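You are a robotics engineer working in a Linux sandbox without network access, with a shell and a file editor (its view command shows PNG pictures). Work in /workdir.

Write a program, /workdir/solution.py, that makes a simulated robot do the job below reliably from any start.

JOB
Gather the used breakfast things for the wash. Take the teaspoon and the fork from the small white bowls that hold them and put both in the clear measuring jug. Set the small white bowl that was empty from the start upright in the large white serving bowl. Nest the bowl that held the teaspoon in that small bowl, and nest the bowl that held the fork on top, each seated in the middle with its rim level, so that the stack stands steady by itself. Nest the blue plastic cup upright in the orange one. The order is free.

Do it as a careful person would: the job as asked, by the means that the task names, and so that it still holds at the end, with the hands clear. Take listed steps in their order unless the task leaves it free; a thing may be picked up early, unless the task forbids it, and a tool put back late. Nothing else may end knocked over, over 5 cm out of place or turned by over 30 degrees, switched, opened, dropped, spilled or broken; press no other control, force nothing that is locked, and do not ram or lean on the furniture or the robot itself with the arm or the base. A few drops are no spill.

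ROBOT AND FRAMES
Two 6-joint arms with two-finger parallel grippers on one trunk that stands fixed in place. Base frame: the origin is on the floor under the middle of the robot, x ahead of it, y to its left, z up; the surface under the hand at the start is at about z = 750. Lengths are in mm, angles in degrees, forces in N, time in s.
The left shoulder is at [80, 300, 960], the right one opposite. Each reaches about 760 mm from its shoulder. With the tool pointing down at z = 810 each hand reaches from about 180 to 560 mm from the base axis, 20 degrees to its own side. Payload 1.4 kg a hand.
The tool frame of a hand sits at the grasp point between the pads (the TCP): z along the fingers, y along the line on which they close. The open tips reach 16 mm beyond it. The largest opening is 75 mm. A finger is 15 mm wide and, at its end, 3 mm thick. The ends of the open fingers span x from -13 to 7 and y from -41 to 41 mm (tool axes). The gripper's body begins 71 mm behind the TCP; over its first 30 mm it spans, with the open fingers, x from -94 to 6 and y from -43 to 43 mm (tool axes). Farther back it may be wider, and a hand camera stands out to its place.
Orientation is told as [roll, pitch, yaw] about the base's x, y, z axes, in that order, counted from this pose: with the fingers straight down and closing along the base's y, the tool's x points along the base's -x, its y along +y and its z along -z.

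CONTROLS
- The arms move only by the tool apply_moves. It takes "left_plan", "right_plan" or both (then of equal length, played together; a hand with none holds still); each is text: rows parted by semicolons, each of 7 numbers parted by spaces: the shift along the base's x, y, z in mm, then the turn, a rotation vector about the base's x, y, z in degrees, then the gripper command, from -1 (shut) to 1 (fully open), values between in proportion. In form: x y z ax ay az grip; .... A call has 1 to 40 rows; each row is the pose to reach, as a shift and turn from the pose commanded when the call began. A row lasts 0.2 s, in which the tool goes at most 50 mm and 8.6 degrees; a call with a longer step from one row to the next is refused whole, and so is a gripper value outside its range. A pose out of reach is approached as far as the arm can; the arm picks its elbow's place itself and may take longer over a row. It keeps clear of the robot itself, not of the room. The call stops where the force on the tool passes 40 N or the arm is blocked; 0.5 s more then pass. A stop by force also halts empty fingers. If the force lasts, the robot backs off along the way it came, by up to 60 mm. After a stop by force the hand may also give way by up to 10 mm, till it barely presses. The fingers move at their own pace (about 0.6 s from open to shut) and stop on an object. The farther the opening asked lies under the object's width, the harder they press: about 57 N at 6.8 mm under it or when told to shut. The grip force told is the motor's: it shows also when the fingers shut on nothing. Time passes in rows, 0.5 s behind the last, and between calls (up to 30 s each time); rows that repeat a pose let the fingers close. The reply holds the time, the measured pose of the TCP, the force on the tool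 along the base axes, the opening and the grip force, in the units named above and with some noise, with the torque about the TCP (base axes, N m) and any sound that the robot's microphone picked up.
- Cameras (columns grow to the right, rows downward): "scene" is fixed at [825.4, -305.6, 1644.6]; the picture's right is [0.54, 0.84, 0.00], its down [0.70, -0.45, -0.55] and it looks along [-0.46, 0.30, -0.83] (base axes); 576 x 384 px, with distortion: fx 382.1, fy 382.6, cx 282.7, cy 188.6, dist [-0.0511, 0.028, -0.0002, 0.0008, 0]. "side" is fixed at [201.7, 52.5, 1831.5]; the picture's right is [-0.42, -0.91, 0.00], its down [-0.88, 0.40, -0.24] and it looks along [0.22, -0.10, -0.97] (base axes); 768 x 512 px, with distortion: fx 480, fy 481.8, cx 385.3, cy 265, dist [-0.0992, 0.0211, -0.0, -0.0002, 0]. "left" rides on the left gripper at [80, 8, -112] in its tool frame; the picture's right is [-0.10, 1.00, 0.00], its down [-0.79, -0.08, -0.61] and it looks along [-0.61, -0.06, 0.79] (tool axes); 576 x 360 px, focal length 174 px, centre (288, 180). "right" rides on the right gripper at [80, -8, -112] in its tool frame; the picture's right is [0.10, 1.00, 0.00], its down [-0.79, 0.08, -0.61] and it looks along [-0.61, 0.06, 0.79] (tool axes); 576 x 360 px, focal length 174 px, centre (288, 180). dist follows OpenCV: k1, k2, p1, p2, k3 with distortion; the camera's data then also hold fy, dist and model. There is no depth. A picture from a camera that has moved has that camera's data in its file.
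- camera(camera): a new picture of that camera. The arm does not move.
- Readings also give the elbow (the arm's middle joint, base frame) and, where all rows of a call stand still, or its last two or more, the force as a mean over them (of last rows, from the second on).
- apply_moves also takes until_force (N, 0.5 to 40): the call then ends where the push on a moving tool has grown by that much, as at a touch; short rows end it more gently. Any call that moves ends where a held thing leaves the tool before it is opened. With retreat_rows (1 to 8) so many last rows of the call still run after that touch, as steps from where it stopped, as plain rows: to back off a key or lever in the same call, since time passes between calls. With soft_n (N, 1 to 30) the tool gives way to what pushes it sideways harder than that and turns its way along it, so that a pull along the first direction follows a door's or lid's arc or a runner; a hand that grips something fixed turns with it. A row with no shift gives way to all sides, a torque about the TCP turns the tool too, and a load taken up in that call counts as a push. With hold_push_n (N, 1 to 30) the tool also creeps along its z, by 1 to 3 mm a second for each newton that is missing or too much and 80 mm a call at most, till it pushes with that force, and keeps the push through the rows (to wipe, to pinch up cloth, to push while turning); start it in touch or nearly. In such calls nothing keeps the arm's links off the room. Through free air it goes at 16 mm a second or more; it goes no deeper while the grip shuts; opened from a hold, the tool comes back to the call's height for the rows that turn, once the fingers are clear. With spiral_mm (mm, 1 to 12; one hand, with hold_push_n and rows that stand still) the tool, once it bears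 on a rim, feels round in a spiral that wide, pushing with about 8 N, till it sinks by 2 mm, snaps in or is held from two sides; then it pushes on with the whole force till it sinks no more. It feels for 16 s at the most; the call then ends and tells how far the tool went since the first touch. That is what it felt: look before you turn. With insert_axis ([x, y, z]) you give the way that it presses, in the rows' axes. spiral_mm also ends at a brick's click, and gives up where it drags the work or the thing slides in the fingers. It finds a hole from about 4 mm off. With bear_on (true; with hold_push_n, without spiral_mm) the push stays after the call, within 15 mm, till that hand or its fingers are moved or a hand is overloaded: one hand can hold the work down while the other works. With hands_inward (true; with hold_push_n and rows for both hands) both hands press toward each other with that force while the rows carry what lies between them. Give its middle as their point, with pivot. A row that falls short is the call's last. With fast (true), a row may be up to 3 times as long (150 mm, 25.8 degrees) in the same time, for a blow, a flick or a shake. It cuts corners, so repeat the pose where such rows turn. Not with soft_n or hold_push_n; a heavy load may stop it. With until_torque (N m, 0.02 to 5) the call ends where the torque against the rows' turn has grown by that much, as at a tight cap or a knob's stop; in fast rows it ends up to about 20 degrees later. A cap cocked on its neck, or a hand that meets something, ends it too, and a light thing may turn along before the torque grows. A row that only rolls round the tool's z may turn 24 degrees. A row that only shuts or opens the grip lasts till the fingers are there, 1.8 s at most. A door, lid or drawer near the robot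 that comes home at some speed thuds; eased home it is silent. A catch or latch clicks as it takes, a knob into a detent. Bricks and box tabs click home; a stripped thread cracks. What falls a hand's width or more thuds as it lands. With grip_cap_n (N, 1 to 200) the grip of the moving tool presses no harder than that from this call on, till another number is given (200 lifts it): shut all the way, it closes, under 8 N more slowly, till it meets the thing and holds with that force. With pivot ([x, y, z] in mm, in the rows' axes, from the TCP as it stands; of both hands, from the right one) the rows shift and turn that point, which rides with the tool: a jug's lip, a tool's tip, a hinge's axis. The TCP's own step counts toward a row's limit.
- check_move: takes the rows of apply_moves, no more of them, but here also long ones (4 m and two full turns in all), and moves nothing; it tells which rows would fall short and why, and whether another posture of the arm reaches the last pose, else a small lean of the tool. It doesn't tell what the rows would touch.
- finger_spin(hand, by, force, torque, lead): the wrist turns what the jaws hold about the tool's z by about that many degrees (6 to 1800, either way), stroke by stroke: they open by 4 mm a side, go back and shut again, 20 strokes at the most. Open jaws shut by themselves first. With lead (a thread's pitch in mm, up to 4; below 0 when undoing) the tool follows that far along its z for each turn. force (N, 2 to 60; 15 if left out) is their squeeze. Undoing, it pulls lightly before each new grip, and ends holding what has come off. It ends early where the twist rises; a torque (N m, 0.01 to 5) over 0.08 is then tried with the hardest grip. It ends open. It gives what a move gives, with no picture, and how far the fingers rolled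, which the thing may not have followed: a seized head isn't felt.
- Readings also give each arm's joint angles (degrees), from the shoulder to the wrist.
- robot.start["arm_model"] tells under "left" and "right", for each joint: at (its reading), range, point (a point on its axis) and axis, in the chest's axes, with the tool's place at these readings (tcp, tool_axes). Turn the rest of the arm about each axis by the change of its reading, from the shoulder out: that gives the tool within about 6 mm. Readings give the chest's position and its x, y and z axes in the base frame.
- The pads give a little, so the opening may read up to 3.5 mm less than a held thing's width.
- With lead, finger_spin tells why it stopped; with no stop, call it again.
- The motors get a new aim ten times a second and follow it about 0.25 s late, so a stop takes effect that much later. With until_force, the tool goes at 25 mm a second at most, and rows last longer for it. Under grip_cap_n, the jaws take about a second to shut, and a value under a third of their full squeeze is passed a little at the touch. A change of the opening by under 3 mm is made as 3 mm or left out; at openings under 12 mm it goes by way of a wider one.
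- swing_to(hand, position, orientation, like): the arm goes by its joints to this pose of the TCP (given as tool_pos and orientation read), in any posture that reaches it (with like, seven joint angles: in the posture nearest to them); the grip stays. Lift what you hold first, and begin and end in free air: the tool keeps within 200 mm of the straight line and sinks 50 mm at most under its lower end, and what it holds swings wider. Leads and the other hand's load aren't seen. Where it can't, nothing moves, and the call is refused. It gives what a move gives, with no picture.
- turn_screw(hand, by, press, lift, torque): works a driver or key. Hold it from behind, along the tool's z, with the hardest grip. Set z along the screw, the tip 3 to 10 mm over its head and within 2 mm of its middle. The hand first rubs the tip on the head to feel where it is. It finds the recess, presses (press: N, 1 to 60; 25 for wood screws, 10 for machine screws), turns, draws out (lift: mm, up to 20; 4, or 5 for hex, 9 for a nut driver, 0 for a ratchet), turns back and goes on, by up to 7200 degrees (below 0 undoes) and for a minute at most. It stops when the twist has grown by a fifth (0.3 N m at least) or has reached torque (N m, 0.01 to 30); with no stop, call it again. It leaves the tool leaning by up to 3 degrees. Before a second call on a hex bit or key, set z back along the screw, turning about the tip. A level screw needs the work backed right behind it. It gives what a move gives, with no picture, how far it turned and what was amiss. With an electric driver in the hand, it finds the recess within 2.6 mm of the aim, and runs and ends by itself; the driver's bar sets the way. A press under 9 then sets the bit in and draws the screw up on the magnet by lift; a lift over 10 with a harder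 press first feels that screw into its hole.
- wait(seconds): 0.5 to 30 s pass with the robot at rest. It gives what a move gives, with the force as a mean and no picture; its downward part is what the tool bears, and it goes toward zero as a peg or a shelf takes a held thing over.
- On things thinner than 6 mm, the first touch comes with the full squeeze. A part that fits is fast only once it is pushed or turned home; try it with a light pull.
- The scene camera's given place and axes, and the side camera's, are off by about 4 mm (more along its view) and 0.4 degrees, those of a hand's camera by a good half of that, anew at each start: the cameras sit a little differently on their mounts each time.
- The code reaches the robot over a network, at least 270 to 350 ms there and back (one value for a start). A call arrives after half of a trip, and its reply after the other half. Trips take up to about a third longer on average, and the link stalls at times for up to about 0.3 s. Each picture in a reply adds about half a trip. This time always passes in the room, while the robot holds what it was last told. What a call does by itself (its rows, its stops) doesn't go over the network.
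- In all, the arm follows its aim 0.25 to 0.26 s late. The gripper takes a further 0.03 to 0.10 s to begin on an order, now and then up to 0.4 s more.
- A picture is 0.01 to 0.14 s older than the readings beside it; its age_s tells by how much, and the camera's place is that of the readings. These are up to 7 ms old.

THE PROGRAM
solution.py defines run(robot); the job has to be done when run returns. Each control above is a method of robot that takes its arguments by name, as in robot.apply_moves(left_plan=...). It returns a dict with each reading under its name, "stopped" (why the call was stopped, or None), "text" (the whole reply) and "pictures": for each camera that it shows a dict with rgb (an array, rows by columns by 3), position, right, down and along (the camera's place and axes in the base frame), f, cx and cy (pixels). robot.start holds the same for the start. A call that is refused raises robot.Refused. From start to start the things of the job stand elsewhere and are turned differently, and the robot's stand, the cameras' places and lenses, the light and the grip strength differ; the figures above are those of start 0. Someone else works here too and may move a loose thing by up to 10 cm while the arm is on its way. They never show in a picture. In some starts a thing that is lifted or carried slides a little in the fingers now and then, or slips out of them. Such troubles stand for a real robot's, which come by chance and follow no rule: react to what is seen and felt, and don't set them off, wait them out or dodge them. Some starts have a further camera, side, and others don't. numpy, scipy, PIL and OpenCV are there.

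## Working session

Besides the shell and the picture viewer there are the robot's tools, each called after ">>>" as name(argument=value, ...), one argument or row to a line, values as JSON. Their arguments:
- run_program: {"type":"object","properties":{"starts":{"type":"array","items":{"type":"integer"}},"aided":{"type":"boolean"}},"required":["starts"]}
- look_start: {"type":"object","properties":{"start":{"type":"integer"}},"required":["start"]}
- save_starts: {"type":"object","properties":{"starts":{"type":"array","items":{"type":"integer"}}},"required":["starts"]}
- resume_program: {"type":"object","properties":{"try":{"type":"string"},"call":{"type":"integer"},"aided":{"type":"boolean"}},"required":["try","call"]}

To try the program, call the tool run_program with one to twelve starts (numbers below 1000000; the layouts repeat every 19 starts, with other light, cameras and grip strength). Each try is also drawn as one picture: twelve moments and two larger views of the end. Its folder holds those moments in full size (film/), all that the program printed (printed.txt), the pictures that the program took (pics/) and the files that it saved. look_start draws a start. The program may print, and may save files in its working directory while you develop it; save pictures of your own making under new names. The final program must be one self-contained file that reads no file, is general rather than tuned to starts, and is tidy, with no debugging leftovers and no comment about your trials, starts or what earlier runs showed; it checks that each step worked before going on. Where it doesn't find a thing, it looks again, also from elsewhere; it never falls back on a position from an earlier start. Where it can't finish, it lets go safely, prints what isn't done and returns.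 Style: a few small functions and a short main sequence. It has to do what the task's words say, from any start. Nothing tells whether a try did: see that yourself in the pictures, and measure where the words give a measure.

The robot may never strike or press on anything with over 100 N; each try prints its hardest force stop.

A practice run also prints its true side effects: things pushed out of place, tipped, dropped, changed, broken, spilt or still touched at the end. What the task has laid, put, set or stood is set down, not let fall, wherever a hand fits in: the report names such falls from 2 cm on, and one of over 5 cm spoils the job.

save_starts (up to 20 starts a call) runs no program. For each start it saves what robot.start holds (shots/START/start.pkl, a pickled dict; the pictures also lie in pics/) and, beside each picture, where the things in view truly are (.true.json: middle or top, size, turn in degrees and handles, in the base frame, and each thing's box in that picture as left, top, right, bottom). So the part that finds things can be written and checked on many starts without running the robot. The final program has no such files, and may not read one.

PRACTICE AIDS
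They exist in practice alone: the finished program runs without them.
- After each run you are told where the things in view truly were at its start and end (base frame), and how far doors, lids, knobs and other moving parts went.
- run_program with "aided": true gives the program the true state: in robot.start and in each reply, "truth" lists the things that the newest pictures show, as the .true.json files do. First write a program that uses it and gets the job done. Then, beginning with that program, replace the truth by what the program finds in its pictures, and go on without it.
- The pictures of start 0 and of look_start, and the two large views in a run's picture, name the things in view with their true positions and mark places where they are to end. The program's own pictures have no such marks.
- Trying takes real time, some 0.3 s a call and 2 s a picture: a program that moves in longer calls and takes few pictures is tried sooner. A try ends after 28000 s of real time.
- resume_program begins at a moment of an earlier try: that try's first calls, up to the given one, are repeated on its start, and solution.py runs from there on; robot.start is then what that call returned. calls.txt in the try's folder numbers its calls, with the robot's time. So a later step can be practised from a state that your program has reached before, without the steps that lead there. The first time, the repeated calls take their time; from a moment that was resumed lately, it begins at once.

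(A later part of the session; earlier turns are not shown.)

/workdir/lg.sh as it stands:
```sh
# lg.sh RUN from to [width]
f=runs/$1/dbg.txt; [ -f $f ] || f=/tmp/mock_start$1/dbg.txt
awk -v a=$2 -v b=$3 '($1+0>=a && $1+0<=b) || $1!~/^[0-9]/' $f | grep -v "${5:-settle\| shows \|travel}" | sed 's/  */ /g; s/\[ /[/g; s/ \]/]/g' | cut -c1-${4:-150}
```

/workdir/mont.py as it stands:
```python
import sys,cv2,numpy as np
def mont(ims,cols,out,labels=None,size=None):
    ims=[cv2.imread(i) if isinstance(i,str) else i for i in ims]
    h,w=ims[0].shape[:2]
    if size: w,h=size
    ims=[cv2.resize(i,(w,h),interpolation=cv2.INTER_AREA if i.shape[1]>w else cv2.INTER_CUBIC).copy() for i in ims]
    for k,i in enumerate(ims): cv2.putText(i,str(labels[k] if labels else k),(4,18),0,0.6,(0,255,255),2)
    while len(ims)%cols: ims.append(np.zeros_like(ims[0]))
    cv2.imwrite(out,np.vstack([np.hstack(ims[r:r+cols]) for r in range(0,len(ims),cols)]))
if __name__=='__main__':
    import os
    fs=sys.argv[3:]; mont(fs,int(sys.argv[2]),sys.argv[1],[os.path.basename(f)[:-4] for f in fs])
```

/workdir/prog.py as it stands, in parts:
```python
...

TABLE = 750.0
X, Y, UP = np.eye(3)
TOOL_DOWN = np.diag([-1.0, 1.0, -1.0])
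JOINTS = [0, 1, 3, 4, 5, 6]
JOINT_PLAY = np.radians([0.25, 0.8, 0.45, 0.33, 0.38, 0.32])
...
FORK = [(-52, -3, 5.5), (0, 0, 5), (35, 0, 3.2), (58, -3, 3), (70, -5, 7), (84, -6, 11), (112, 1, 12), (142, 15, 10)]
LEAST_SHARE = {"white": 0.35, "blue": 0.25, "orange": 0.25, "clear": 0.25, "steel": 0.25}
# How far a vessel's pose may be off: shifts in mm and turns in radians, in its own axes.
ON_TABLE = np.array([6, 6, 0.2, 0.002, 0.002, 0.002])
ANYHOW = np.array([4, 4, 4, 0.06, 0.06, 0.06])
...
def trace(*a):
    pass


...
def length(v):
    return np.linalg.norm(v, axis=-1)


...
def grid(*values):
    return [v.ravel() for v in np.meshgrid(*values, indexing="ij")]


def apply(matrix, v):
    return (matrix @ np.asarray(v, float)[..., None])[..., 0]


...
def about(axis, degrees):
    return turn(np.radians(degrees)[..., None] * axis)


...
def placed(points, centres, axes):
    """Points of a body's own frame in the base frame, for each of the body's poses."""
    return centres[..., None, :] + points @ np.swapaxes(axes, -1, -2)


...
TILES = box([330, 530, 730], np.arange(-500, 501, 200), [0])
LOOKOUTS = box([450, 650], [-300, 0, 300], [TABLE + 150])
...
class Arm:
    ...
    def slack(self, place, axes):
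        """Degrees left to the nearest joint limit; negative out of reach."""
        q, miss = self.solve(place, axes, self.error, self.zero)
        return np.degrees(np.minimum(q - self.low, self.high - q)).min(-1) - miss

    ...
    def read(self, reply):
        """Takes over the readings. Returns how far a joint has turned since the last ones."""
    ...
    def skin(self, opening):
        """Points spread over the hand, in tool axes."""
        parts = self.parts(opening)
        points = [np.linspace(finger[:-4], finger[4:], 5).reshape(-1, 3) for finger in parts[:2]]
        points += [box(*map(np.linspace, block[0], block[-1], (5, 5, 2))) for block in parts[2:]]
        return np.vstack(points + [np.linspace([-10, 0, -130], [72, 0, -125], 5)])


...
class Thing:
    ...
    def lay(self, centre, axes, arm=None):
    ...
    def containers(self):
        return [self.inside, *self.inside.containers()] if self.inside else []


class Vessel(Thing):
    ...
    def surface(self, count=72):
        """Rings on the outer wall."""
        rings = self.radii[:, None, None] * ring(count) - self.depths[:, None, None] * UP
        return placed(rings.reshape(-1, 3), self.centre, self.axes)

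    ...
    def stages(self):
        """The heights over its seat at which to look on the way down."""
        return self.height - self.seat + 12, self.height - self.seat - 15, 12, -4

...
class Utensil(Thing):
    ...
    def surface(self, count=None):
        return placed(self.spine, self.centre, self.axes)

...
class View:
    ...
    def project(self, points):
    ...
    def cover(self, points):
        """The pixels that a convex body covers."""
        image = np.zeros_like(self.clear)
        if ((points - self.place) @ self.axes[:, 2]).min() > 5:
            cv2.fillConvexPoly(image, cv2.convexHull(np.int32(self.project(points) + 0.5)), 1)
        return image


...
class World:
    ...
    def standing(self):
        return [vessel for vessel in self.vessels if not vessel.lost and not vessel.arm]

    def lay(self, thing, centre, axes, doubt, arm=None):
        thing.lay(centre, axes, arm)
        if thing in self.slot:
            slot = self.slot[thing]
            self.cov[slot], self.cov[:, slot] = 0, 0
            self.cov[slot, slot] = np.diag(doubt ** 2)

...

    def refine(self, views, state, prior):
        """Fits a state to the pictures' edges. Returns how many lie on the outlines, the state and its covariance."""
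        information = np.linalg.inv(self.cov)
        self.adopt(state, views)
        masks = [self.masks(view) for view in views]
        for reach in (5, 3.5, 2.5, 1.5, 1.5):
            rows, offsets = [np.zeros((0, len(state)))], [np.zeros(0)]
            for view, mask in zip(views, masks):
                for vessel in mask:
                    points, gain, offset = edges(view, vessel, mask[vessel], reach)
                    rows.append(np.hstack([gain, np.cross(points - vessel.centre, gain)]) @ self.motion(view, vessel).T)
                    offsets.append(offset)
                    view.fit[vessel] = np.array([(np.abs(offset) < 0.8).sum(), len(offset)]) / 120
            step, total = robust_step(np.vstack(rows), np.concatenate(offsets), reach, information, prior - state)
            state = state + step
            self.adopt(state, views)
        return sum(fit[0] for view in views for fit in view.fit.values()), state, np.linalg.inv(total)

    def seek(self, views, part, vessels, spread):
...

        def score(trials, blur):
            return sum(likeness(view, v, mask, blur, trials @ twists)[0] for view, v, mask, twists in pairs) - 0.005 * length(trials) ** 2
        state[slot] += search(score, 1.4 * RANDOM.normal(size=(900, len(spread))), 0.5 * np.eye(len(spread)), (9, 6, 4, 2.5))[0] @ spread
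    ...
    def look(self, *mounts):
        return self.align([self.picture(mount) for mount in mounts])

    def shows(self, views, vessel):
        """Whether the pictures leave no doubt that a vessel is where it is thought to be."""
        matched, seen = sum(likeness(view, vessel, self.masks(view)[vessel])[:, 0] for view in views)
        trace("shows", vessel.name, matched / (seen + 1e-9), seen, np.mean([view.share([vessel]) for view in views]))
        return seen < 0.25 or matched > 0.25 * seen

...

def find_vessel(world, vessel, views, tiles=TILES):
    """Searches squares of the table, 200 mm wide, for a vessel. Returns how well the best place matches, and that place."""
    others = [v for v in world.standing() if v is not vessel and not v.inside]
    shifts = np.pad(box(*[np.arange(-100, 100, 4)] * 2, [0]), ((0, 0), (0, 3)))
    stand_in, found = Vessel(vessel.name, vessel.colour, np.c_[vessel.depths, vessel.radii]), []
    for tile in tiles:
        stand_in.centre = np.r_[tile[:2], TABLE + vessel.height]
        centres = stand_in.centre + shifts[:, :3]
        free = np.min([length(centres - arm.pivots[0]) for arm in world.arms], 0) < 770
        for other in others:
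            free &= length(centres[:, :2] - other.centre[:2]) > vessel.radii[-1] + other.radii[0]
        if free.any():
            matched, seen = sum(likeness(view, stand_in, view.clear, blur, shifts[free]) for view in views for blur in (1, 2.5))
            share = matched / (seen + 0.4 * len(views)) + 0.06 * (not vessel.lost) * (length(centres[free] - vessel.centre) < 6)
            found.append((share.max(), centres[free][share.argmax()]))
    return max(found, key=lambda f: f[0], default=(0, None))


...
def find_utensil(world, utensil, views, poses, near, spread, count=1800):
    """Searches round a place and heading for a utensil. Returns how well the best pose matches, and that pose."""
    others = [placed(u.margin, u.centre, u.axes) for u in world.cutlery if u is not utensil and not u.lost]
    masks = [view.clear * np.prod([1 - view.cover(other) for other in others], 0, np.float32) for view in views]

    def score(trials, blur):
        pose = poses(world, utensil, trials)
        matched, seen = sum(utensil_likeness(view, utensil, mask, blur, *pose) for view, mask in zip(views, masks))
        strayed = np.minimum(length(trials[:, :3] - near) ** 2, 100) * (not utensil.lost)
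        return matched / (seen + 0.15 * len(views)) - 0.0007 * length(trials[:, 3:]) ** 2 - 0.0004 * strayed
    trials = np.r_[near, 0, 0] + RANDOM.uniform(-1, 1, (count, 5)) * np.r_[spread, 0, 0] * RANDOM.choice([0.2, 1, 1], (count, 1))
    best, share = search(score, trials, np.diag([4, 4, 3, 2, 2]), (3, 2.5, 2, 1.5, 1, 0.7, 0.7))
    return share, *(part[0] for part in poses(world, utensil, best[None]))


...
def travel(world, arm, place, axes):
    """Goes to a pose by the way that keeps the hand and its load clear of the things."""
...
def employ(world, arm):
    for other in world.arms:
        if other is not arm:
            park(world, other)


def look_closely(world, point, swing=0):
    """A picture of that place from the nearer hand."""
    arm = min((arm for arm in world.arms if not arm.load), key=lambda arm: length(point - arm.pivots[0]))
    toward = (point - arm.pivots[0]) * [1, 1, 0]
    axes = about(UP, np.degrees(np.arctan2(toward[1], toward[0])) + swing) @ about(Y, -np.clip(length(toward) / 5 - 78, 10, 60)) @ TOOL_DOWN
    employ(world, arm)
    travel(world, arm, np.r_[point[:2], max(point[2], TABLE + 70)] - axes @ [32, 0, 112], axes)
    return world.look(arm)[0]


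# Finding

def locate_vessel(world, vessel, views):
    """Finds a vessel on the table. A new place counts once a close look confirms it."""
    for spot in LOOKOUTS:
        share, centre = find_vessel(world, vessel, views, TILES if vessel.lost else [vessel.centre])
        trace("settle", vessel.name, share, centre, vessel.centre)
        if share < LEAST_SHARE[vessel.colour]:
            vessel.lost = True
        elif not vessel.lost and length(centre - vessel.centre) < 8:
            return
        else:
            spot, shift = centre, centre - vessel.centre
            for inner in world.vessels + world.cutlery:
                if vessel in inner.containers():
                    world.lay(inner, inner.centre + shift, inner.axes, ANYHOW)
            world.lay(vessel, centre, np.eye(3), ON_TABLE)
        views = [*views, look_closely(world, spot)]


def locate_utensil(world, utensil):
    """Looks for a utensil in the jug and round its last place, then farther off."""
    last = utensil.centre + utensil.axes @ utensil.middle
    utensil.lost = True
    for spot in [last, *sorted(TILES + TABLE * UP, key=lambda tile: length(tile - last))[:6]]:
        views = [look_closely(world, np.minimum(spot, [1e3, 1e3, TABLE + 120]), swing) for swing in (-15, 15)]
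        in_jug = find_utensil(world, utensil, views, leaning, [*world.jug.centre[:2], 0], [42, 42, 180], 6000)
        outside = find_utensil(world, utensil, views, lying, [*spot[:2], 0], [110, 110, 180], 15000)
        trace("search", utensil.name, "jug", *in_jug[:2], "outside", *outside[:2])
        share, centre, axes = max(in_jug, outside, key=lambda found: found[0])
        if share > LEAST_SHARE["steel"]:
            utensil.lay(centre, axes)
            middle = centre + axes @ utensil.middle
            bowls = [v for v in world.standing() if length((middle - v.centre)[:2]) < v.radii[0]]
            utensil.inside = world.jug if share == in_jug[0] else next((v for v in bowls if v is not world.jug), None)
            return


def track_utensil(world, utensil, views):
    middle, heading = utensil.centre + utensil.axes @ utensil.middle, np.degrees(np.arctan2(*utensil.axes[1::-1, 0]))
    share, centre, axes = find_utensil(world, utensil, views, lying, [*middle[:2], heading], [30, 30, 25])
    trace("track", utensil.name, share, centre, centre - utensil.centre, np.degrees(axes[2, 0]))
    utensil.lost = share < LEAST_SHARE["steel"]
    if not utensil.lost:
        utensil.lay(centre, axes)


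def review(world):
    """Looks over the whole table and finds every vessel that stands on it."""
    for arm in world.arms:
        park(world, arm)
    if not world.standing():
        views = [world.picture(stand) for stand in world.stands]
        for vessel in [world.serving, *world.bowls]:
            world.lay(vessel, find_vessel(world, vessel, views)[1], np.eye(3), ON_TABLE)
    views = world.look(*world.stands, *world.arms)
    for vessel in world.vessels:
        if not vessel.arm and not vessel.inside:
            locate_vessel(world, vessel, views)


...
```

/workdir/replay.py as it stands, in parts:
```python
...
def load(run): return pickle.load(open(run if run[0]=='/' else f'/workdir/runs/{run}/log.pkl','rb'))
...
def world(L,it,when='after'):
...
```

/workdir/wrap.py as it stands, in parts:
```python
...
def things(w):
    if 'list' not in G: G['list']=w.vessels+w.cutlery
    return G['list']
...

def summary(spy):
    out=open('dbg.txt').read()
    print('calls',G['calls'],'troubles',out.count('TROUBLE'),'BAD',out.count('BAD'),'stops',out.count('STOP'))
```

View /workdir/viz/a.png

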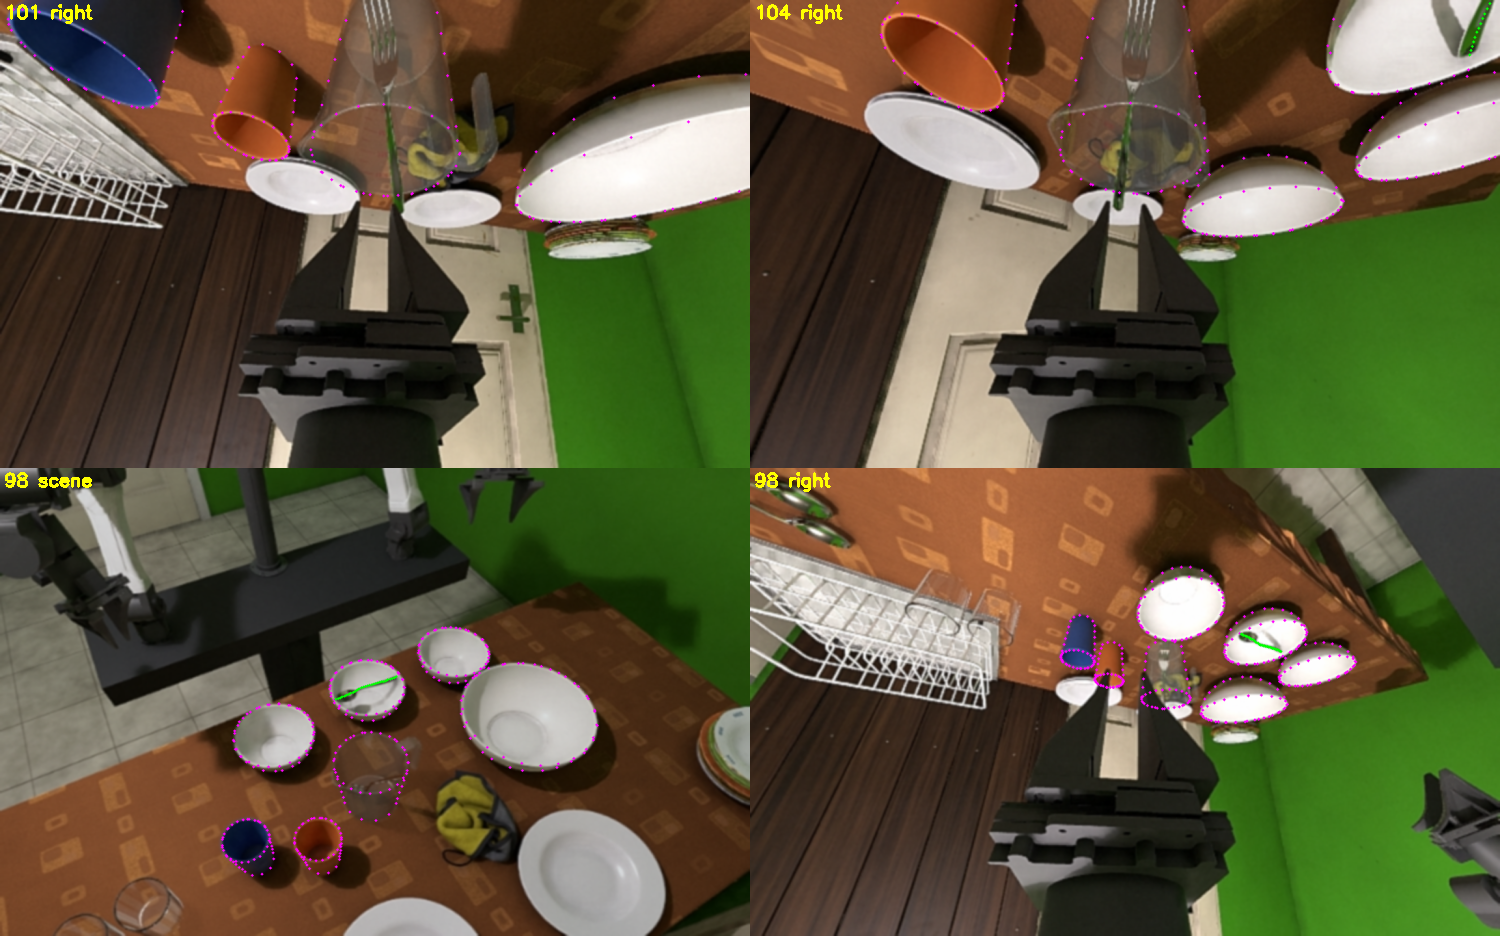

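```bash
cd /workdir; cat > an25.py <<'E'
import sys,replay as R,prog as P,numpy as np
for run in sys.argv[1:]:
    L=R.load(run); txt=open(f'runs/{run}/dbg.txt').read().split('\n')
    calls=[int(l.split()[0]) for l in txt if ' search ' in l]
    its=L['items']
    def views_at(idx):
        vs=[]
        for i in idx:
            w,v=R.world(L,its[i]); vs+=v
        return w,vs
    # empty jug: the close look at the jug
    i=[k for k,it in enumerate(its) if len(it['views'])==1][2]
    for name,idx in [('empty',[i])]+[(f'c{c}',[k-1,k]) for c in calls[:2] for k,it in enumerate(its) if it['call']==c]:
        w,vs=views_at(idx); out=[]
        for u in w.cutlery[::-1]:
            u.lost=True
            s,c,ax=P.find_utensil(w,u,vs,P.leaning,[*w.jug.centre[:2],0],[42,42,180],6000)
            out+=[u.name,round(s,2),np.round(c+ax@u.middle),round(np.degrees(np.arcsin(-ax[2,0])))]
            if name!='empty': u.lay(c,ax)
        T=[(t['name'][:4],t['centre']) for t in its[idx[-1]]['views'][0]['truth'] if t['name'] in('fork','teaspoon')]
        print(run,name,*out,T if name!='empty' else '')
E
OMP_NUM_THREADS=1 python3 an25.py 020_start0 020_start1 020_start2 020_start5
```

```text
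020_start0 empty fork 0.3 [452. -26. 851.] 82 teaspoon 0.35 [462.  -2. 833.] 84 
020_start0 c115 fork 0.33 [519. -16. 839.] 55 teaspoon 0.29 [488. -53. 829.] 68 [('teas', [330.0, 29.0, 814.0]), ('fork', [518.0, -21.0, 836.0])]
020_start0 c194 fork 0.31 [537.   3. 853.] 70 teaspoon 0.29 [498. -40. 809.] 51 [('teas', [500.0, -30.0, 806.0]), ('fork', [517.0, -17.0, 836.0])]
020_start1 empty fork 0.23 [ 655. -146.  858.] 84 teaspoon 0.32 [641. -54. 829.] 84 
020_start1 c105 fork 0.32 [681. -86. 837.] 55 teaspoon 0.27 [ 669. -139.  827.] 84 [('teas', [480.0, 29.0, 814.0]), ('fork', [682.0, -86.0, 838.0])]
020_start2 empty fork 0.32 [ 577. -108.  840.] 60 teaspoon 0.3 [548. -41. 830.] 84 
020_start2 c104 fork 0.36 [595. -75. 831.] 56 teaspoon 0.22 [542. -52. 818.] 84 [('teas', [380.0, 29.0, 814.0]), ('fork', [590.0, -70.0, 835.0])]
020_start5 empty fork 0.37 [578.  -8. 849.] 84 teaspoon 0.34 [597.   2. 832.] 84 
020_start5 c104 fork 0.35 [646. -30. 834.] 55 teaspoon 0.23 [596.   1. 826.] 84 [('teas', [430.0, 79.0, 814.0]), ('fork', [640.0, -38.0, 836.0])]
```

```bash
cd /workdir; cat > crop.py <<'E'
# crop.py RUN out cols size call... : raw crops round the jug
import sys,replay as R,prog as P,numpy as np,cv2
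from mont import mont
ims=[];lab=[]
for a in sys.argv[3:]:
    run,c=a.split(':'); L=R.load(run); it=min(L['items'],key=lambda it:abs(it['call']-int(c))); w,vs=R.world(L,it); v=vs[0]
    x,y=v.project(w.jug.centre-70*P.UP); x=int(np.clip(x,100,476)); y=int(np.clip(y,90,270))
    ims.append(cv2.resize(np.uint8(v.rgb[y-90:y+90,x-100:x+100,::-1]),None,fx=2,fy=2,interpolation=cv2.INTER_CUBIC)); lab.append(a)
mont(ims,int(sys.argv[2]),sys.argv[1],lab,(370,333))
E
grep look runs/020_start0/dbg.txt | awk '$1>180 && $1<200' | cut -c1-80; python3 crop.py viz/a.png 4 020_start0:191 020_start0:194 020_start1:102 020_start5:104
```

```text
188    look sc 0.83 si 0.86 le 0.82 ri 0.89
191    look ri [482.6 -45.8 932.7] d [-0.3 -0.7 -0.4] o 19.8 0.85
194    look ri [484.4 -52.1 933.5] d [-0.3 -0.5  0.1] o 19.8 0.82
199    look le [473.8  25.5 975.7] d [-3.2 -3.8 -0.9] o 26.1 0.76
```

View /workdir/viz/a.png

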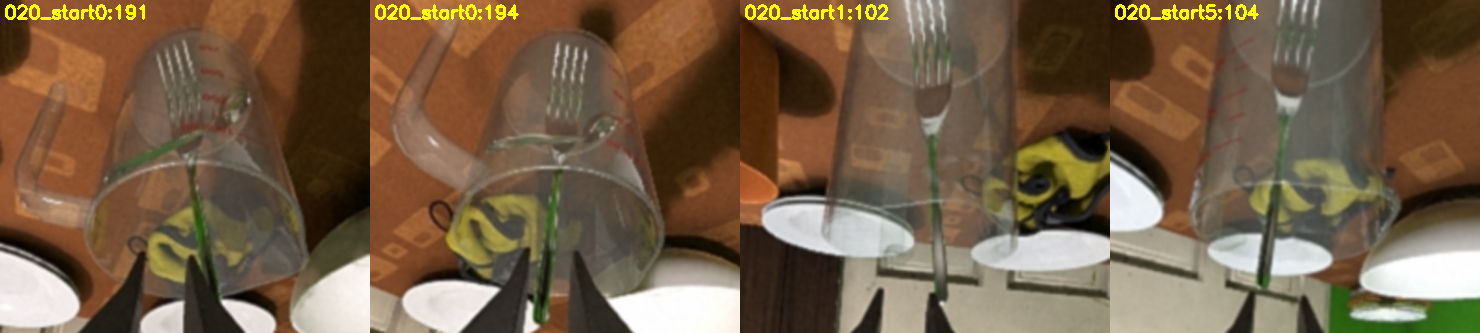

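```bash
cd /workdir; python3 - <<'E'
s=open('prog.py').read()
old=s[s.index("def look_closely("):s.index("# Finding")]
new='''def look_closely(world, point, swing=0):
    """A picture of that place from the nearer hand: as near and as steep as it gets while it stays above all things."""
    arm = min((arm for arm in world.arms if not arm.load), key=lambda arm: length(point - arm.pivots[0]))
    tilt, distance = grid(np.arange(5, 61, 5), np.arange(220, 421, 20))
    axes = about(UP, np.degrees(np.arctan2(*(point - arm.pivots[0])[1::-1])) + swing) @ about(Y, -tilt) @ TOOL_DOWN
    places = np.r_[point[:2], TABLE + 60] + apply(axes, np.outer(distance, [0.21, 0, -0.98]) - HAND_CAMERA)
    lowest = placed(arm.skin(arm.opening), places, axes)[..., 2].min(1)
    best = (distance / 8 + tilt / 3 + np.maximum(ABOVE_ALL - lowest, 0) + 2 * np.maximum(8 - arm.slack(places, axes), 0)).argmin()
    trace("closely", tilt[best], distance[best])
    employ(world, arm)
    travel(world, arm, places[best], axes[best])
    return world.look(arm)[0]


'''
s=s.replace(old,new)
s=s.replace("""TABLE = 750.0
""","""TABLE = 750.0
ABOVE_ALL = TABLE + 185
HAND_CAMERA = np.array([80, 0, -112])
""")
old=s[s.index("    others = [placed(u.margin"):s.index("    def score(trials, blur):\n        pose = poses")]
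new='''    masks = [world.unexplained(view, utensil) for view in views]

'''
s=s.replace(old,new)
s=s.replace('''    def refine(self, views, state, prior):''','''    def unexplained(self, view, utensil):
        """The pixels whose edges are not those of another known thing."""
        mask = view.clear.copy()
        for vessel in self.standing():
            rings = np.int32(view.project(vessel.surface()) + 0.5).reshape(-1, 72, 2)
            curves = [cv2.convexHull(rings.reshape(-1, 2)), *rings[[0, -1] if vessel.colour == "clear" else [0]]]
            cv2.polylines(mask, curves, True, 0, int(2 + 6 * view.focal[0] / length(vessel.centre - view.place)))
        for other in self.cutlery:
            if other is not utensil and not other.lost:
                mask *= 1 - view.cover(placed(other.margin, other.centre, other.axes))
        return mask

    def refine(self, views, state, prior):''')
old=s[s.index("def locate_utensil("):s.index("def track_utensil(")]
new='''def locate_utensil(world, utensil):
    """Looks for a utensil in the jug and round its last place, then farther off."""
    last, left_in_jug = utensil.centre + utensil.axes @ utensil.middle, utensil.inside is world.jug
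    utensil.lost = True
    for spot in [last, *sorted(TILES + TABLE * UP, key=lambda tile: length(tile - last))[:6]]:
        views = [look_closely(world, spot, swing) for swing in (-15, 15)]
        in_jug = find_utensil(world, utensil, views, leaning, [*world.jug.centre[:2], 0], [42, 42, 180], 6000)
        outside = find_utensil(world, utensil, views, lying, [*spot[:2], 0], [110, 110, 180], 15000)
        trace("search", utensil.name, "jug", *in_jug[:2], "outside", *outside[:2])
        share, centre, axes = in_jug if in_jug[0] + 0.3 * left_in_jug > outside[0] else outside
        if share > LEAST_SHARE["steel"] or left_in_jug:
            utensil.lay(centre, axes)
            middle = centre + axes @ utensil.middle
            bowls = [v for v in world.standing() if length((middle - v.centre)[:2]) < v.radii[0]]
            utensil.inside = world.jug if share == in_jug[0] else next((v for v in bowls if v is not world.jug), None)
            return


'''
s=s.replace(old,new)
open('prog.py','w').write(s)
E
OMP_NUM_THREADS=1 python3 an25.py 020_start0 020_start1 020_start2 020_start5
```

```text
020_start0 empty fork 0.19 [484. -81. 852.] 84 teaspoon 0.18 [511. -79. 822.] 81 
020_start0 c115 fork 0.36 [540.  -7. 854.] 69 teaspoon 0.15 [467.   5. 831.] 84 [('teas', [330.0, 29.0, 814.0]), ('fork', [518.0, -21.0, 836.0])]
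020_start0 c194 fork 0.36 [540.   4. 849.] 71 teaspoon 0.25 [497. -40. 808.] 50 [('teas', [500.0, -30.0, 806.0]), ('fork', [517.0, -17.0, 836.0])]
020_start1 empty fork 0.22 [ 650. -143.  859.] 82 teaspoon 0.22 [ 670. -135.  826.] 81 
020_start1 c105 fork 0.31 [681. -86. 836.] 55 teaspoon 0.19 [ 679. -136.  829.] 81 [('teas', [480.0, 29.0, 814.0]), ('fork', [682.0, -86.0, 838.0])]
020_start2 empty fork 0.25 [529. -68. 848.] 82 teaspoon 0.23 [545. -50. 830.] 83 
020_start2 c104 fork 0.39 [595. -75. 832.] 56 teaspoon 0.27 [592. -80. 806.] 49 [('teas', [380.0, 29.0, 814.0]), ('fork', [590.0, -70.0, 835.0])]
020_start5 empty fork 0.26 [624. -85. 845.] 72 teaspoon 0.23 [635. -78. 828.] 81 
020_start5 c104 fork 0.34 [643. -34. 836.] 55 teaspoon 0.17 [609.   6. 831.] 78 [('teas', [430.0, 79.0, 814.0]), ('fork', [640.0, -38.0, 836.0])]
```

>>> run_program(
  starts=[0,1,2,5],
  aided=true,
)

```text
start 0: the program ran to its end; ended at 618 s after 493 calls; force stops 0; side effects: none; picture: runs/021_start0/film.png
truly, at the start (base frame, mm): teaspoon middle [330.0, 29.0, 814.0], turned -90.0 degrees; measuring jug middle [510.0, -45.0, 822.0], turned -90.0 degrees; fork middle [350.0, -180.0, 828.0], turned -90.0 degrees; cereal bowl middle [330.0, 240.0, 784.0], turned -90.0 degrees; serving bowl middle [550.0, 250.0, 800.0], turned -90.0 degrees; cereal bowl middle [330.0, 30.0, 784.0], turned -90.0 degrees; cereal bowl top [330.0, 240.0, 758.0], turned -90.0 degrees; cereal bowl middle [350.0, -180.0, 784.0], turned -90.0 degrees; bowl top [330.0, 30.0, 758.0], turned -90.0 degrees; plastic cup middle [485.0, -213.0, 800.0], turned -89.0 degrees; plastic beaker top [586.0, -235.0, 754.0], turned 167.0 degrees; plastic cup middle [586.0, -235.0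, 800.0], turned 167.0 degrees; tumbler middle [560.0, -475.0, 796.0], turned -90.0 degrees; tumbler middle [572.0, -568.0, 796.0], turned -90.0 degrees; microfibre cloth middle [665.0, 64.0, 768.0], its own corners [[556.0, 96.0, 755.0], [665.0, 60.0, 753.0], [713.0, 23.0, 753.0], [667.0, 60.0, 791.0]], 31% lying open; hanging loop middle [704.0, -4.0, 753.0]
truly, at the end (base frame, mm): teaspoon middle [506.0, -37.0, 806.0], turned 143.0 degrees; measuring jug middle [509.0, -43.0, 822.0], turned -89.0 degrees; fork middle [523.0, -30.0, 836.0], turned -155.0 degrees; cereal bowl middle [550.0, 251.0, 792.0], turned -36.0 degrees; serving bowl middle [550.0, 250.0, 800.0], turned -90.0 degrees; cereal bowl middle [550.0, 248.0, 817.0], turned -59.0 degrees; cereal bowl middle [552.0, 247.0, 841.0], turned -91.0 degrees; bowl top [550.0, 248.0, 791.0], turned -59.0 degrees; plastic cup middle [586.0, -235.0, 844.0], turned -46.0 degrees; plastic beaker top [586.0, -235.0, 754.0], turned 165.0 degrees; tumbler middle [560.0, -475.0, 796.0], turned -90.0 degrees; plastic cup middle [586.0, -235.0, 800.0], turned 165.0 degrees
calls 493 troubles 0 BAD 1 stops 0

start 1: the program ran to its end; ended at 549 s after 411 calls; force stops 0; side effects: none; picture: runs/021_start1/film.png
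truly, at the start (base frame, mm): teaspoon middle [480.0, 29.0, 814.0], turned -90.0 degrees; measuring jug middle [681.0, -96.0, 822.0], turned -8.0 degrees; fork middle [500.0, -180.0, 828.0], turned -90.0 degrees; cereal bowl middle [480.0, 240.0, 784.0], turned -90.0 degrees; serving bowl middle [700.0, 250.0, 800.0], turned -90.0 degrees; cereal bowl middle [480.0, 30.0, 784.0], turned -90.0 degrees; cereal bowl top [480.0, 240.0, 758.0], turned -90.0 degrees; cereal bowl middle [500.0, -180.0, 784.0], turned -90.0 degrees; bowl top [480.0, 30.0, 758.0], turned -90.0 degrees; plastic cup middle [737.0, -335.0, 800.0], turned 75.0 degrees; plastic beaker top [709.0, -233.0, 754.0], turned 94.0 degrees; plastic cup middle [709.0, -233.0, 800.0], turned 94.0 degrees; tumbler middle [710.0, -475.0, 796.0], turned -90.0 degrees; tumbler middle [722.0, -568.0, 796.0], turned -90.0 degrees
truly, at the end (base frame, mm): teaspoon middle [662.0, -102.0, 806.0], turned 130.0 degrees; measuring jug middle [682.0, -96.0, 822.0], turned -8.0 degrees; fork middle [681.0, -102.0, 836.0], turned -174.0 degrees; cereal bowl middle [704.0, 248.0, 792.0], turned 0.0 degrees; serving bowl middle [700.0, 250.0, 800.0], turned -90.0 degrees; cereal bowl middle [708.0, 248.0, 817.0], turned -80.0 degrees; cereal bowl top [704.0, 248.0, 766.0], turned 0.0 degrees; cereal bowl middle [711.0, 248.0, 841.0], turned -71.0 degrees; bowl top [708.0, 248.0, 791.0], turned -80.0 degrees; plastic cup middle [713.0, -232.0, 844.0], turned 68.0 degrees; plastic beaker top [713.0, -232.0, 754.0], turned 94.0 degrees
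calls 411 troubles 0 BAD 1 stops 0

start 2: the program ran to its end; ended at 864 s after 551 calls; force stops 0; side effects: none; picture: runs/021_start2/film.png
truly, at the start (base frame, mm): teaspoon middle [380.0, 29.0, 814.0], turned -90.0 degrees; measuring jug middle [578.0, -59.0, 822.0], turned 95.0 degrees; fork middle [400.0, -180.0, 828.0], turned -90.0 degrees; cereal bowl middle [380.0, 240.0, 784.0], turned -90.0 degrees; serving bowl middle [600.0, 250.0, 800.0], turned -90.0 degrees; cereal bowl middle [380.0, 30.0, 784.0], turned -90.0 degrees; cereal bowl top [380.0, 240.0, 758.0], turned -90.0 degrees; cereal bowl middle [400.0, -180.0, 784.0], turned -90.0 degrees; bowl top [380.0, 30.0, 758.0], turned -90.0 degrees; plastic cup middle [591.0, -304.0, 800.0], turned 90.0 degrees; plastic beaker top [645.0, -205.0, 754.0], turned -168.0 degrees; plastic cup middle [645.0, -205.0, 800.0], turned -168.0 degrees; tumbler middle [610.0, -475.0, 796.0], turned -90.0 degrees; tumbler middle [622.0, -568.0, 796.0], turned -90.0 degrees; microfibre cloth middle [715.0, 64.0, 768.0], its own corners [[606.0, 96.0, 755.0], [715.0, 60.0, 753.0], [763.0, 23.0, 753.0], [717.0, 60.0, 791.0]], 31% lying open
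truly, at the end (base frame, mm): teaspoon middle [575.0, -84.0, 807.0], turned 164.0 degrees; measuring jug middle [573.0, -59.0, 822.0], turned 99.0 degrees; fork middle [604.0, -51.0, 847.0], turned -140.0 degrees; cereal bowl middle [600.0, 248.0, 792.0], turned -39.0 degrees; serving bowl middle [600.0, 250.0, 800.0], turned -90.0 degrees; cereal bowl middle [600.0, 248.0, 817.0], turned -3.0 degrees; cereal bowl top [600.0, 248.0, 766.0], turned -39.0 degrees; cereal bowl middle [601.0, 249.0, 841.0], turned -59.0 degrees; bowl top [600.0, 248.0, 791.0], turned -3.0 degrees; plastic cup middle [646.0, -204.0, 844.0], turned 70.0 degrees; plastic beaker top [646.0, -204.0, 754.0], turned -166.0 degrees; microfibre cloth middle [715.0, 64.0, 768.0], its own corners [[606.0, 96.0, 755.0], [715.0, 60.0, 753.0], [763.0, 23.0, 753.0], [717.0, 60.0, 791.0]], 31% lying open; large soup plate middle [890.0, 160.0, 769.0], turned 160.0 degrees; hanging loop middle [754.0, -4.0, 753.0]; lettered plate middle [882.0, 588.0, 821.0], turned -90.0 degrees; flowered plate middle [881.0, 587.0, 813.0], turned -78.0 degrees
Not done: blue cup
calls 551 troubles 0 BAD 0 stops 0

start 5: the program ran to its end; ended at 946 s after 593 calls; force stops 0; side effects: none; picture: runs/021_start5/film.png
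truly, at the start (base frame, mm): teaspoon middle [430.0, 79.0, 814.0], turned -90.0 degrees; measuring jug middle [642.0, -40.0, 822.0], turned -2.0 degrees; fork middle [450.0, -130.0, 828.0], turned -90.0 degrees; cereal bowl middle [430.0, 290.0, 784.0], turned -90.0 degrees; serving bowl middle [650.0, 300.0, 800.0], turned -90.0 degrees; cereal bowl middle [430.0, 80.0, 784.0], turned -90.0 degrees; cereal bowl top [430.0, 290.0, 758.0], turned -90.0 degrees; cereal bowl middle [450.0, -130.0, 784.0], turned -90.0 degrees; bowl top [430.0, 80.0, 758.0], turned -90.0 degrees; plastic cup middle [581.0, -238.0, 800.0], turned -179.0 degrees; tumbler middle [660.0, -425.0, 796.0], turned -90.0 degrees; plastic cup middle [706.0, -166.0, 800.0], turned 70.0 degrees; tumbler middle [672.0, -518.0, 796.0], turned -90.0 degrees; microfibre cloth middle [765.0, 114.0, 768.0], its own corners [[656.0, 146.0, 755.0], [765.0, 110.0, 753.0], [813.0, 73.0, 753.0], [767.0, 110.0, 791.0]], 31% lying open
truly, at the end (base frame, mm): teaspoon middle [630.0, -44.0, 806.0], turned 179.0 degrees; measuring jug middle [642.0, -39.0, 822.0], turned -1.0 degrees; fork middle [647.0, -31.0, 840.0], turned -156.0 degrees; cereal bowl middle [650.0, 302.0, 792.0], turned -81.0 degrees; serving bowl middle [650.0, 300.0, 800.0], turned -90.0 degrees; cereal bowl middle [653.0, 302.0, 817.0], turned 12.0 degrees; cereal bowl top [650.0, 302.0, 766.0], turned -81.0 degrees; cereal bowl middle [656.0, 304.0, 841.0], turned -52.0 degrees; bowl top [653.0, 302.0, 791.0], turned 12.0 degrees; plastic cup middle [712.0, -164.0, 846.0], turned -126.0 degrees; plastic beaker top [712.0, -164.0, 754.0], turned 68.0 degrees; microfibre cloth middle [765.0, 114.0, 768.0], its own corners [[656.0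, 146.0, 755.0], [765.0, 110.0, 753.0], [813.0, 73.0, 753.0], [767.0, 110.0, 791.0]], 31% lying open; hanging loop middle [804.0, 46.0, 753.0]; large soup plate middle [940.0, 210.0, 769.0], turned 160.0 degrees
Not done: blue cup
calls 593 troubles 1 BAD 1 stops 0
```

```bash
cd /workdir; for s in 2 5; do n=$(grep "STEP blue" runs/021_start$s/dbg.txt | cut -d' ' -f1); ./lg.sh 021_start$s $n 600 120 "settle\| shows \|travel\| look \| off \|seat\|grip\|closely" | head -36; done; tail -qn1 runs/021*/dbg.txt
```

```text
354 state fork's bowl [0.4 -0.2 25.3] [0.1 -0.1]
354 STEP blue cup
357 state blue cup [-50.6 -99.7 -0.3] [0.3 0.2]
369 at [0. 0.3 -2.1]
373 T plast[591,-305,844] y88 t2 z793
379 T plast[644,-210,922] y69 t1 z871
384 T plast[648,-203,912] y70 t1 z862
388 T plast[642,-203,879] y70 t1 z828 plast[644,-204,801] y-168 t1 z749
392 T plast[644,-205,858] y70 t0 z808
396 T plast[645,-204,844] y70 t1 z794 plast[645,-204,800] y-166 t1 z750
405 T plast[646,-204,844] y70 t0 z794 plast[646,-204,800] y-166 t0 z750
406 end [0.2 0.1 43.7] [0.5 0.5]
551 cpu 157.2 MB 347
396 state fork's bowl [2.3 1.1 24.9] [-0. -0.2]
396 STEP blue cup
399 state blue cup [-124.4 -72.5 -0.3] [0.1 -0.1]
411 at [-1.2 -0.5 0.7]
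415 T plast[580,-241,842] y176 t1 z792
421 T plast[705,-164,920] y-126 t1 z869
426 T plast[705,-166,905] y-126 t1 z854
430 T plast[707,-165,883] y-126 t1 z832
434 T plast[706,-166,859] y-126 t1 z808
438 T plast[712,-164,846] y-126 t1 z796 plast[712,-164,800] y68 t0 z750
447 T plast[712,-164,846] y-126 t0 z796
448 end [4.4 -0.7 47.8] [1. -0.1]
593 cpu 163.0 MB 350
493 cpu 110.0 MB 458
411 cpu 86.4 MB 352
551 cpu 157.2 MB 347
593 cpu 163.0 MB 350
```

```bash
cd /workdir; ./lg.sh 021_start2 406 460 120 " shows \|travel\|closely" | head -24; ./lg.sh 021_start5 420 470 120 " shows \|travel\|closely\|settle s\|settle [tf]" | head -34; grep -h -B3 -A2 TROUBLE runs/021_start5/dbg.txt | cut -c1-130
```

```text
406 look ri [639.2 -244.3 977.8] d [-0.3 0.1 -0.4] o 14.7 0.84 sc 0.78
406 end [0.2 0.1 43.7] [0.5 0.5]
411 look sc 0.81 le 0.67 ri 0.84
411 settle serving bowl 0.69 [600.1 246.6 849.] [600.1 246.6 849.2]
411 settle orange cup 0.25 [652.2 -206. 850.] [648.2 -206. 849.6]
414 look ri [465.1 -299.6 956.3] d [1.6 -0.8 3.1] o 14.7 0.71
414 settle orange cup 0.17 [650. -208. 850.] [648.2 -206. 849.6]
419 look le [435.1 16.7 952.8] d [2.4 1. 0.1] o 14.7 0.62
419 settle orange cup 0.14 [650. -208. 850.] [648.2 -206. 849.6]
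422 look le [463.2 300.6 957.] d [0.9 -0.1 1.3] o 14.7 0.78
422 settle orange cup 0.11 [650. -208. 850.] [648.2 -206. 849.6]
427 look ri [587.7 -303.8 956.2] d [0.1 -1.6 -1.3] o 14.7 0.69
427 settle orange cup 0.14 [650. -208. 850.] [648.2 -206. 849.6]
432 look le [572.4 40.2 947.2] d [-0.3 1.8 -0.] o 14.7 0.66
432 settle orange cup 0.12 [650. -208. 850.] [648.2 -206. 849.6]
435 look le [585.1 300.6 959.5] d [-1.5 -2.3 -0.8] o 14.7 0.84
435 settle jug 0.51 [578.6 -74.6 895.] [578.6 -74.6 894.9]
440 look sc 0.81 le 0.69 ri 0.83
440 settle serving bowl 0.72 [599.9 246.6 849.] [599.9 246.6 849.2]
440 settle orange cup 0.18 [650. -208. 850.] [648.2 -206. 849.6]
443 look ri [466. -299.6 953.4] d [0.6 -0.2 4.] o 14.7 0.75
443 settle orange cup 0.17 [650. -208. 850.] [648.2 -206. 849.6]
448 look le [433.9 15.7 950.8] d [3.8 1. -0.4] o 14.7 0.66
448 settle orange cup 0.15 [650. -208. 850.] [648.2 -206. 849.6]
421 T plast[705,-164,920] y-126 t1 z869
423 look sc 0.81 h0.81 le 0.80 h0.89 ri 0.80 h0.87
426 T plast[705,-166,905] y-126 t1 z854
427 look ri [696.9 -191.9 952.7] d [-0.5 0.1 -0.5] o 4.8 0.59 h0.93 sc 0.81 h0.89
427 off 68.0 [-2.7 -1. -5.2] [0.1 0.1]
430 T plast[707,-165,883] y-126 t1 z832
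431 look ri [698.9 -190.3 930.] d [0.4 -0.9 0.] o 4.8 0.68 h0.85 sc 0.83 h0.85
431 off 41.0 [-1. 0.1 -1.3] [-0.5 -0.3]
434 T plast[706,-166,859] y-126 t1 z808
435 look ri [698.8 -190.4 905.9] d [0.2 -1. 0.1] o 4.8 0.75 h0.76 sc 0.83 h0.75
435 off 12 [-0.8 -0.5 3.8] [-0. 0.2]
438 T plast[712,-164,846] y-126 t1 z796 plast[712,-164,800] y68 t0 z750
439 look ri BAD [703.6 -190.3 892.4] d [-0.2 0.2 0.] o 4.8 0.41 h0.86 sc 0.80 h0.81
439 off -4 [3.6 -0.5 6.3] [-1.8 -0.7]
447 T plast[712,-164,846] y-126 t0 z796
448 look ri [701.4 -194.1 982.] d [-1.4 0.4 -0.] o 14.6 0.81 sc 0.81
448 end [4.4 -0.7 47.8] [1. -0.1]
453 look sc 0.81 le 0.73 ri 0.82
453 settle orange cup 0.22 [711.4 -154.7 850.] [707.4 -158.7 849.4]
456 look ri [465.6 -303.3 955.2] d [1.9 -2.3 3.8] o 14.6 0.63
456 settle orange cup 0.18 [714. -156. 850.] [707.4 -158.7 849.4]
461 look le [431.2 19.3 950.4] d [2. 1.6 0.5] o 15.4 0.75
461 settle orange cup 0.17 [714. -156. 850.] [707.4 -158.7 849.4]
464 look le [455.1 295. 957.6] d [1.8 -2.2 0.7] o 15.4 0.77
464 settle orange cup 0.13 [714. -156. 850.] [707.4 -158.7 849.4]
469 look ri [585.7 -300.8 959.5] d [-0.8 -1.9 -0.3] o 14.6 0.74
469 settle orange cup 0.15 [714. -160. 850.] [707.5 -158.7 849.4]
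312       T cerea[485,-64,784] y-92 t0 z750
312    look le [436.3 -38.4 857.7] d [0.2 0.2 0.1] o 36.4 0.63
312 shows fork's bowl 0.043124057 0.9 0.13
312 TROUBLE the fork's bowl is not where it was
316 travel [0. 0. 0.] 90.2 0.00
321    look sc 0.71 le 0.67 ri 0.66
```

```bash
cd /workdir; for s in 1 5; do n=$(grep "STEP small" runs/021_start$s/dbg.txt | cut -d' ' -f1);  m=$(grep "STEP blue" runs/021_start$s/dbg.txt | cut -d' ' -f1); ./lg.sh 021_start$s $n $m 100 "settle\| shows \|travel\| look \|seat\|grip\|closely\| off [1-9][0-9][0-9.]\|state\|STEP\|z8[4-9]\|z9" | sed 's/T cerea//' | tr '\n' ';' | sed 's/ at \[/\n at [/g' | cut -c1-520; echo; done
```

```text
171 search teaspoon jug 0.40 [717.2 -97.1 864.5] outside 0.44 [680.5 -163.8 888.];178 moving 57.7;189
 at [1.1 0.3 -1.2];193 [480,246,818] y-91 t1 z783;208 [696,253,861] y-1 t2 z824;212 [698,248,868] y0 t2 z831;216 [702,253,805] y-1 t1 z769;217 [702,253,804] y-1 t1 z769;217 off 12 [1.3 2.4 -0.6] [-0.2 -0.7];220 [703,249,793] y0 t1 z757;221 off -4 [2. -1.2 1.8] [-0.5 0.9];229 [704,248,792] y0 t0 z758;230 end [3.6 -1.2 -24.6] [-0.2 0.5];250
 at [-0.6 0.6 -1.];254 [464,42,813] y-90 t4 z772;265 [704,248,865] y-80 t1 z829;269 [701,250,839] y-80 t2 z802;273 [705,249,833] y-80 t1 z798;274 off 12 [1.5 0.6 4.2] [-0.3 0.3];277 [706,249,817] y-80 t0 z782;278 off -4 [1. -0.4 4.] [-0.6 -0.1];286 [707,248,817] y-80 t0 z783;287 end [2.4 0. 25.3] [-0.7 0.5];312
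 at [0.1 1.2 -0.7];316 [485,-162,802] y-91 t5 z759;331 [706,251,869] y-71 t1 z832;335 [708,248,855] y-71 t1 z820;336 off 12 [0.8 -0.4 1.4] [-0.2 0.5];339 [708,248,817] y-80 t0 z783 cerea[711,248,841] y-71 t0 z807;340 off -4 [2.5 -0.2 2.8] [-0.9 0.3];349 end [2.5 -0.3 25.3] [-0.8 0.3];

182 search teaspoon jug 0.37 [667.7 -20.3 867.8] outside 0.34 [706.5 -4.3 893.8];199
 at [0.4 1.7 -0.2];203 [411,290,818] y-91 t3 z779;208 moving 52.2;219 [648,301,864] y-81 t0 z829;220 [648,301,864] y-81 t1 z829;223 [648,299,805] y-82 t0 z770;224 off 12 [-1.8 0.7 -0.8] [-0.4 0.7];227 [651,302,792] y-81 t0 z758;228 off -4 [0.8 1. 3.] [-0.3 0.1];236 [650,302,792] y-81 t0 z758;237 end [0.1 1.9 -24.9] [-0.2 0.7];257
 at [-1. 1.7 -0.6];261 [433,91,815] y-87 t3 z776;272 [650,301,873] y12 t0 z838;276 [646,302,834] y12 t2 z797;280 [652,302,847] y12 t0 z813;284 [651,300,828] y11 t0 z793;285 off 12 [0.6 -1.2 -0.] [0.2 0.6];288 [654,302,817] y12 t1 z782;289 off -4 [2.9 -2. 5.1] [-0.9 0.2];297 [653,302,817] y12 t0 z783;298 end [2.1 0. 25.6] [0.2 0.4];312 [485,-64,784] y-92 t0 z750;312 TROUBLE the fork's bowl is not where it was;338
 at [1.3 -0.4 0.4];342 [469,-51,804] y-92 t5 z761;365 [649,303,859] y-52 t1 z823;373 [646,303,859] y-52 t1 z823;374 [646,302,859] y-52 t1 z823;377 [654,301,851] y-53 t1 z816;378 off 12 [0.8 -0.7 -1.6] [0. 0.1];381 [657,304,842] y-53 t1 z807;382 off -4 [2.9 1.1 4.7] [-0.4 -0.2];390 [656,304,841] y-52 t0 z807;391 end [2.7 1. 25.1] [0. 0.4];
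```

```bash
cd /workdir; python3 - <<'E'
s=open('prog.py').read()
old=s[s.index("def locate_vessel("):s.index("def locate_utensil(")]
new='''def locate_vessel(world, vessel, views):
    """Finds a vessel on the table. A new place counts once a close look confirms it."""
    for spot in LOOKOUTS:
        share, centre = find_vessel(world, vessel, views)
        trace("found", vessel.name, share, centre, vessel.centre)
        if share > LEAST_SHARE[vessel.colour]:
            spot, shift = centre, centre - vessel.centre
            for inner in world.vessels + world.cutlery:
                if vessel in inner.containers():
                    world.lay(inner, inner.centre + shift, inner.axes, ANYHOW)
            world.lay(vessel, centre, np.eye(3), ON_TABLE)
        views = [*views, look_closely(world, spot)]
        if spot is centre and world.shows(views[-1:], vessel):
            return
        vessel.lost = True


'''
s=s.replace(old,new)
s=s.replace("""        if not vessel.arm and not vessel.inside:
            locate_vessel(world, vessel, views)""","""        if not vessel.arm and not vessel.inside and (vessel.lost or not world.shows(views, vessel)):
            locate_vessel(world, vessel, views)""")
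s=s.replace("""def find_vessel(world, vessel, views, tiles=TILES):
    \"\"\"Searches squares of the table, 200 mm wide, for a vessel. Returns how well the best place matches, and that place.\"\"\"""","""def find_vessel(world, vessel, views):
    \"\"\"Searches the table, square by square, for a vessel. Returns how well the best place matches, and that place.\"\"\"""")
s=s.replace("    for tile in tiles:\n","    for tile in TILES:\n")
s=s.replace("+ 0.06 * (not vessel.lost) * (length(centres[free] - vessel.centre) < 6)","+ 0.05 * (length(centres[free] - vessel.centre) < 120)")
s=s.replace("return seen < 0.25 or matched > 0.25 * seen","return seen < 0.25 or matched > LEAST_SHARE[vessel.colour] * seen")
s=s.replace('LEAST_SHARE = {"white": 0.35,','LEAST_SHARE = {"white": 0.3,')
s=s.replace("self.height - self.seat - 15, 12, -4","self.height - self.seat - 15, 12, -2")
open('prog.py','w').write(s)

s=open('wrap.py').read()
s=s.replace("""def summary(spy):
    out=open('dbg.txt').read()
    print('calls',G['calls'],'troubles',out.count('TROUBLE'),'BAD',out.count('BAD'),'stops',out.count('STOP'))""","""def summary(spy):
    out=open('dbg.txt').read()
    print('calls',G['calls'],'BAD',out.count('BAD'),'stops',out.count('STOP'),'|',' '.join(l.replace('TROUBLE the','')[:48] for l in out.split('\\n') if 'TROUBLE' in l)[:260])""")
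open('wrap.py','w').write(s)
E
cat > stat.py <<'E'
E
rm stat.py; grep -h " shows " runs/021*/dbg.txt | awk '{print $3,$(NF-2),$(NF-1),$NF}' | sort | awk '{printf "%s %.2f/%.1f/%.2f; ", $1,$2,$3,$4}' | cut -c1-1500
```

```text
blue 0.44/0.9/0.75; blue 0.44/0.9/0.84; blue 0.51/0.9/0.74; blue 0.55/0.7/0.85; blue 0.56/0.8/0.84; blue 0.56/0.8/0.90; blue 0.57/0.7/0.85; blue 0.57/0.9/0.56; blue 0.66/1.0/0.86; blue 0.66/0.9/0.86; blue 0.66/0.9/0.86; blue 0.67/0.9/0.75; blue 0.68/0.9/0.91; blue 0.72/0.6/0.76; blue 0.74/0.8/0.80; blue 0.75/0.6/0.73; fork's 0.04/0.9/0.13; fork's 0.64/0.9/0.79; fork's 0.69/0.9/0.77; fork's 0.74/0.9/0.92; fork's 0.75/0.9/0.87; fork's 0.77/0.9/0.89; fork's 0.81/0.9/0.91; fork's 0.82/0.9/0.89; fork's 0.85/1.0/0.92; fork's 0.86/0.9/0.90; fork's 0.94/0.9/0.97; fork's 0.95/0.8/0.97; fork's 0.96/0.9/0.93; fork's 0.96/0.6/0.96; fork's 0.97/0.7/0.95; fork's 0.97/0.6/0.88; fork's 0.97/0.9/0.94; fork's 0.97/0.9/0.95; fork's 0.97/0.7/0.93; fork's 0.99/0.9/0.96; fork's 0.99/0.9/0.97; fork's 0.99/0.9/0.97; fork's 0.99/0.8/0.92; fork's 0.99/0.9/0.97; fork's 0.99/0.9/0.87; fork's 0.99/0.9/0.97; fork's 0.99/0.9/0.98; fork's 0.99/0.9/0.98; fork's 1.00/0.9/0.82; fork's 1.00/0.8/0.98; fork's 1.00/0.9/0.96; fork's 1.00/0.7/0.88; fork's 1.00/0.7/0.94; fork's 1.00/0.7/0.95; fork's 1.00/0.8/0.96; fork's 1.00/0.8/0.97; fork's 1.00/0.9/0.97; jug 0.46/1.4/0.46; jug 0.51/1.5/0.46; jug 0.57/2.8/0.59; jug 0.59/1.8/0.53; jug 0.62/2.4/0.48; jug 0.63/1.6/0.52; jug 0.63/1.6/0.52; jug 0.64/1.5/0.60; orange 0.36/2.1/0.69; orange 0.41/1.9/0.77; orange 0.51/2.0/0.66; orange 0.55/3.0/0.75; serving 0.83/1.5/0.89; serving 0.84/1.5/0.94; serving 0.86/1.5/0.89; serving 0.87/2.0/0.97; serving 0.88/2.1/0.96; serving 0.8
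```

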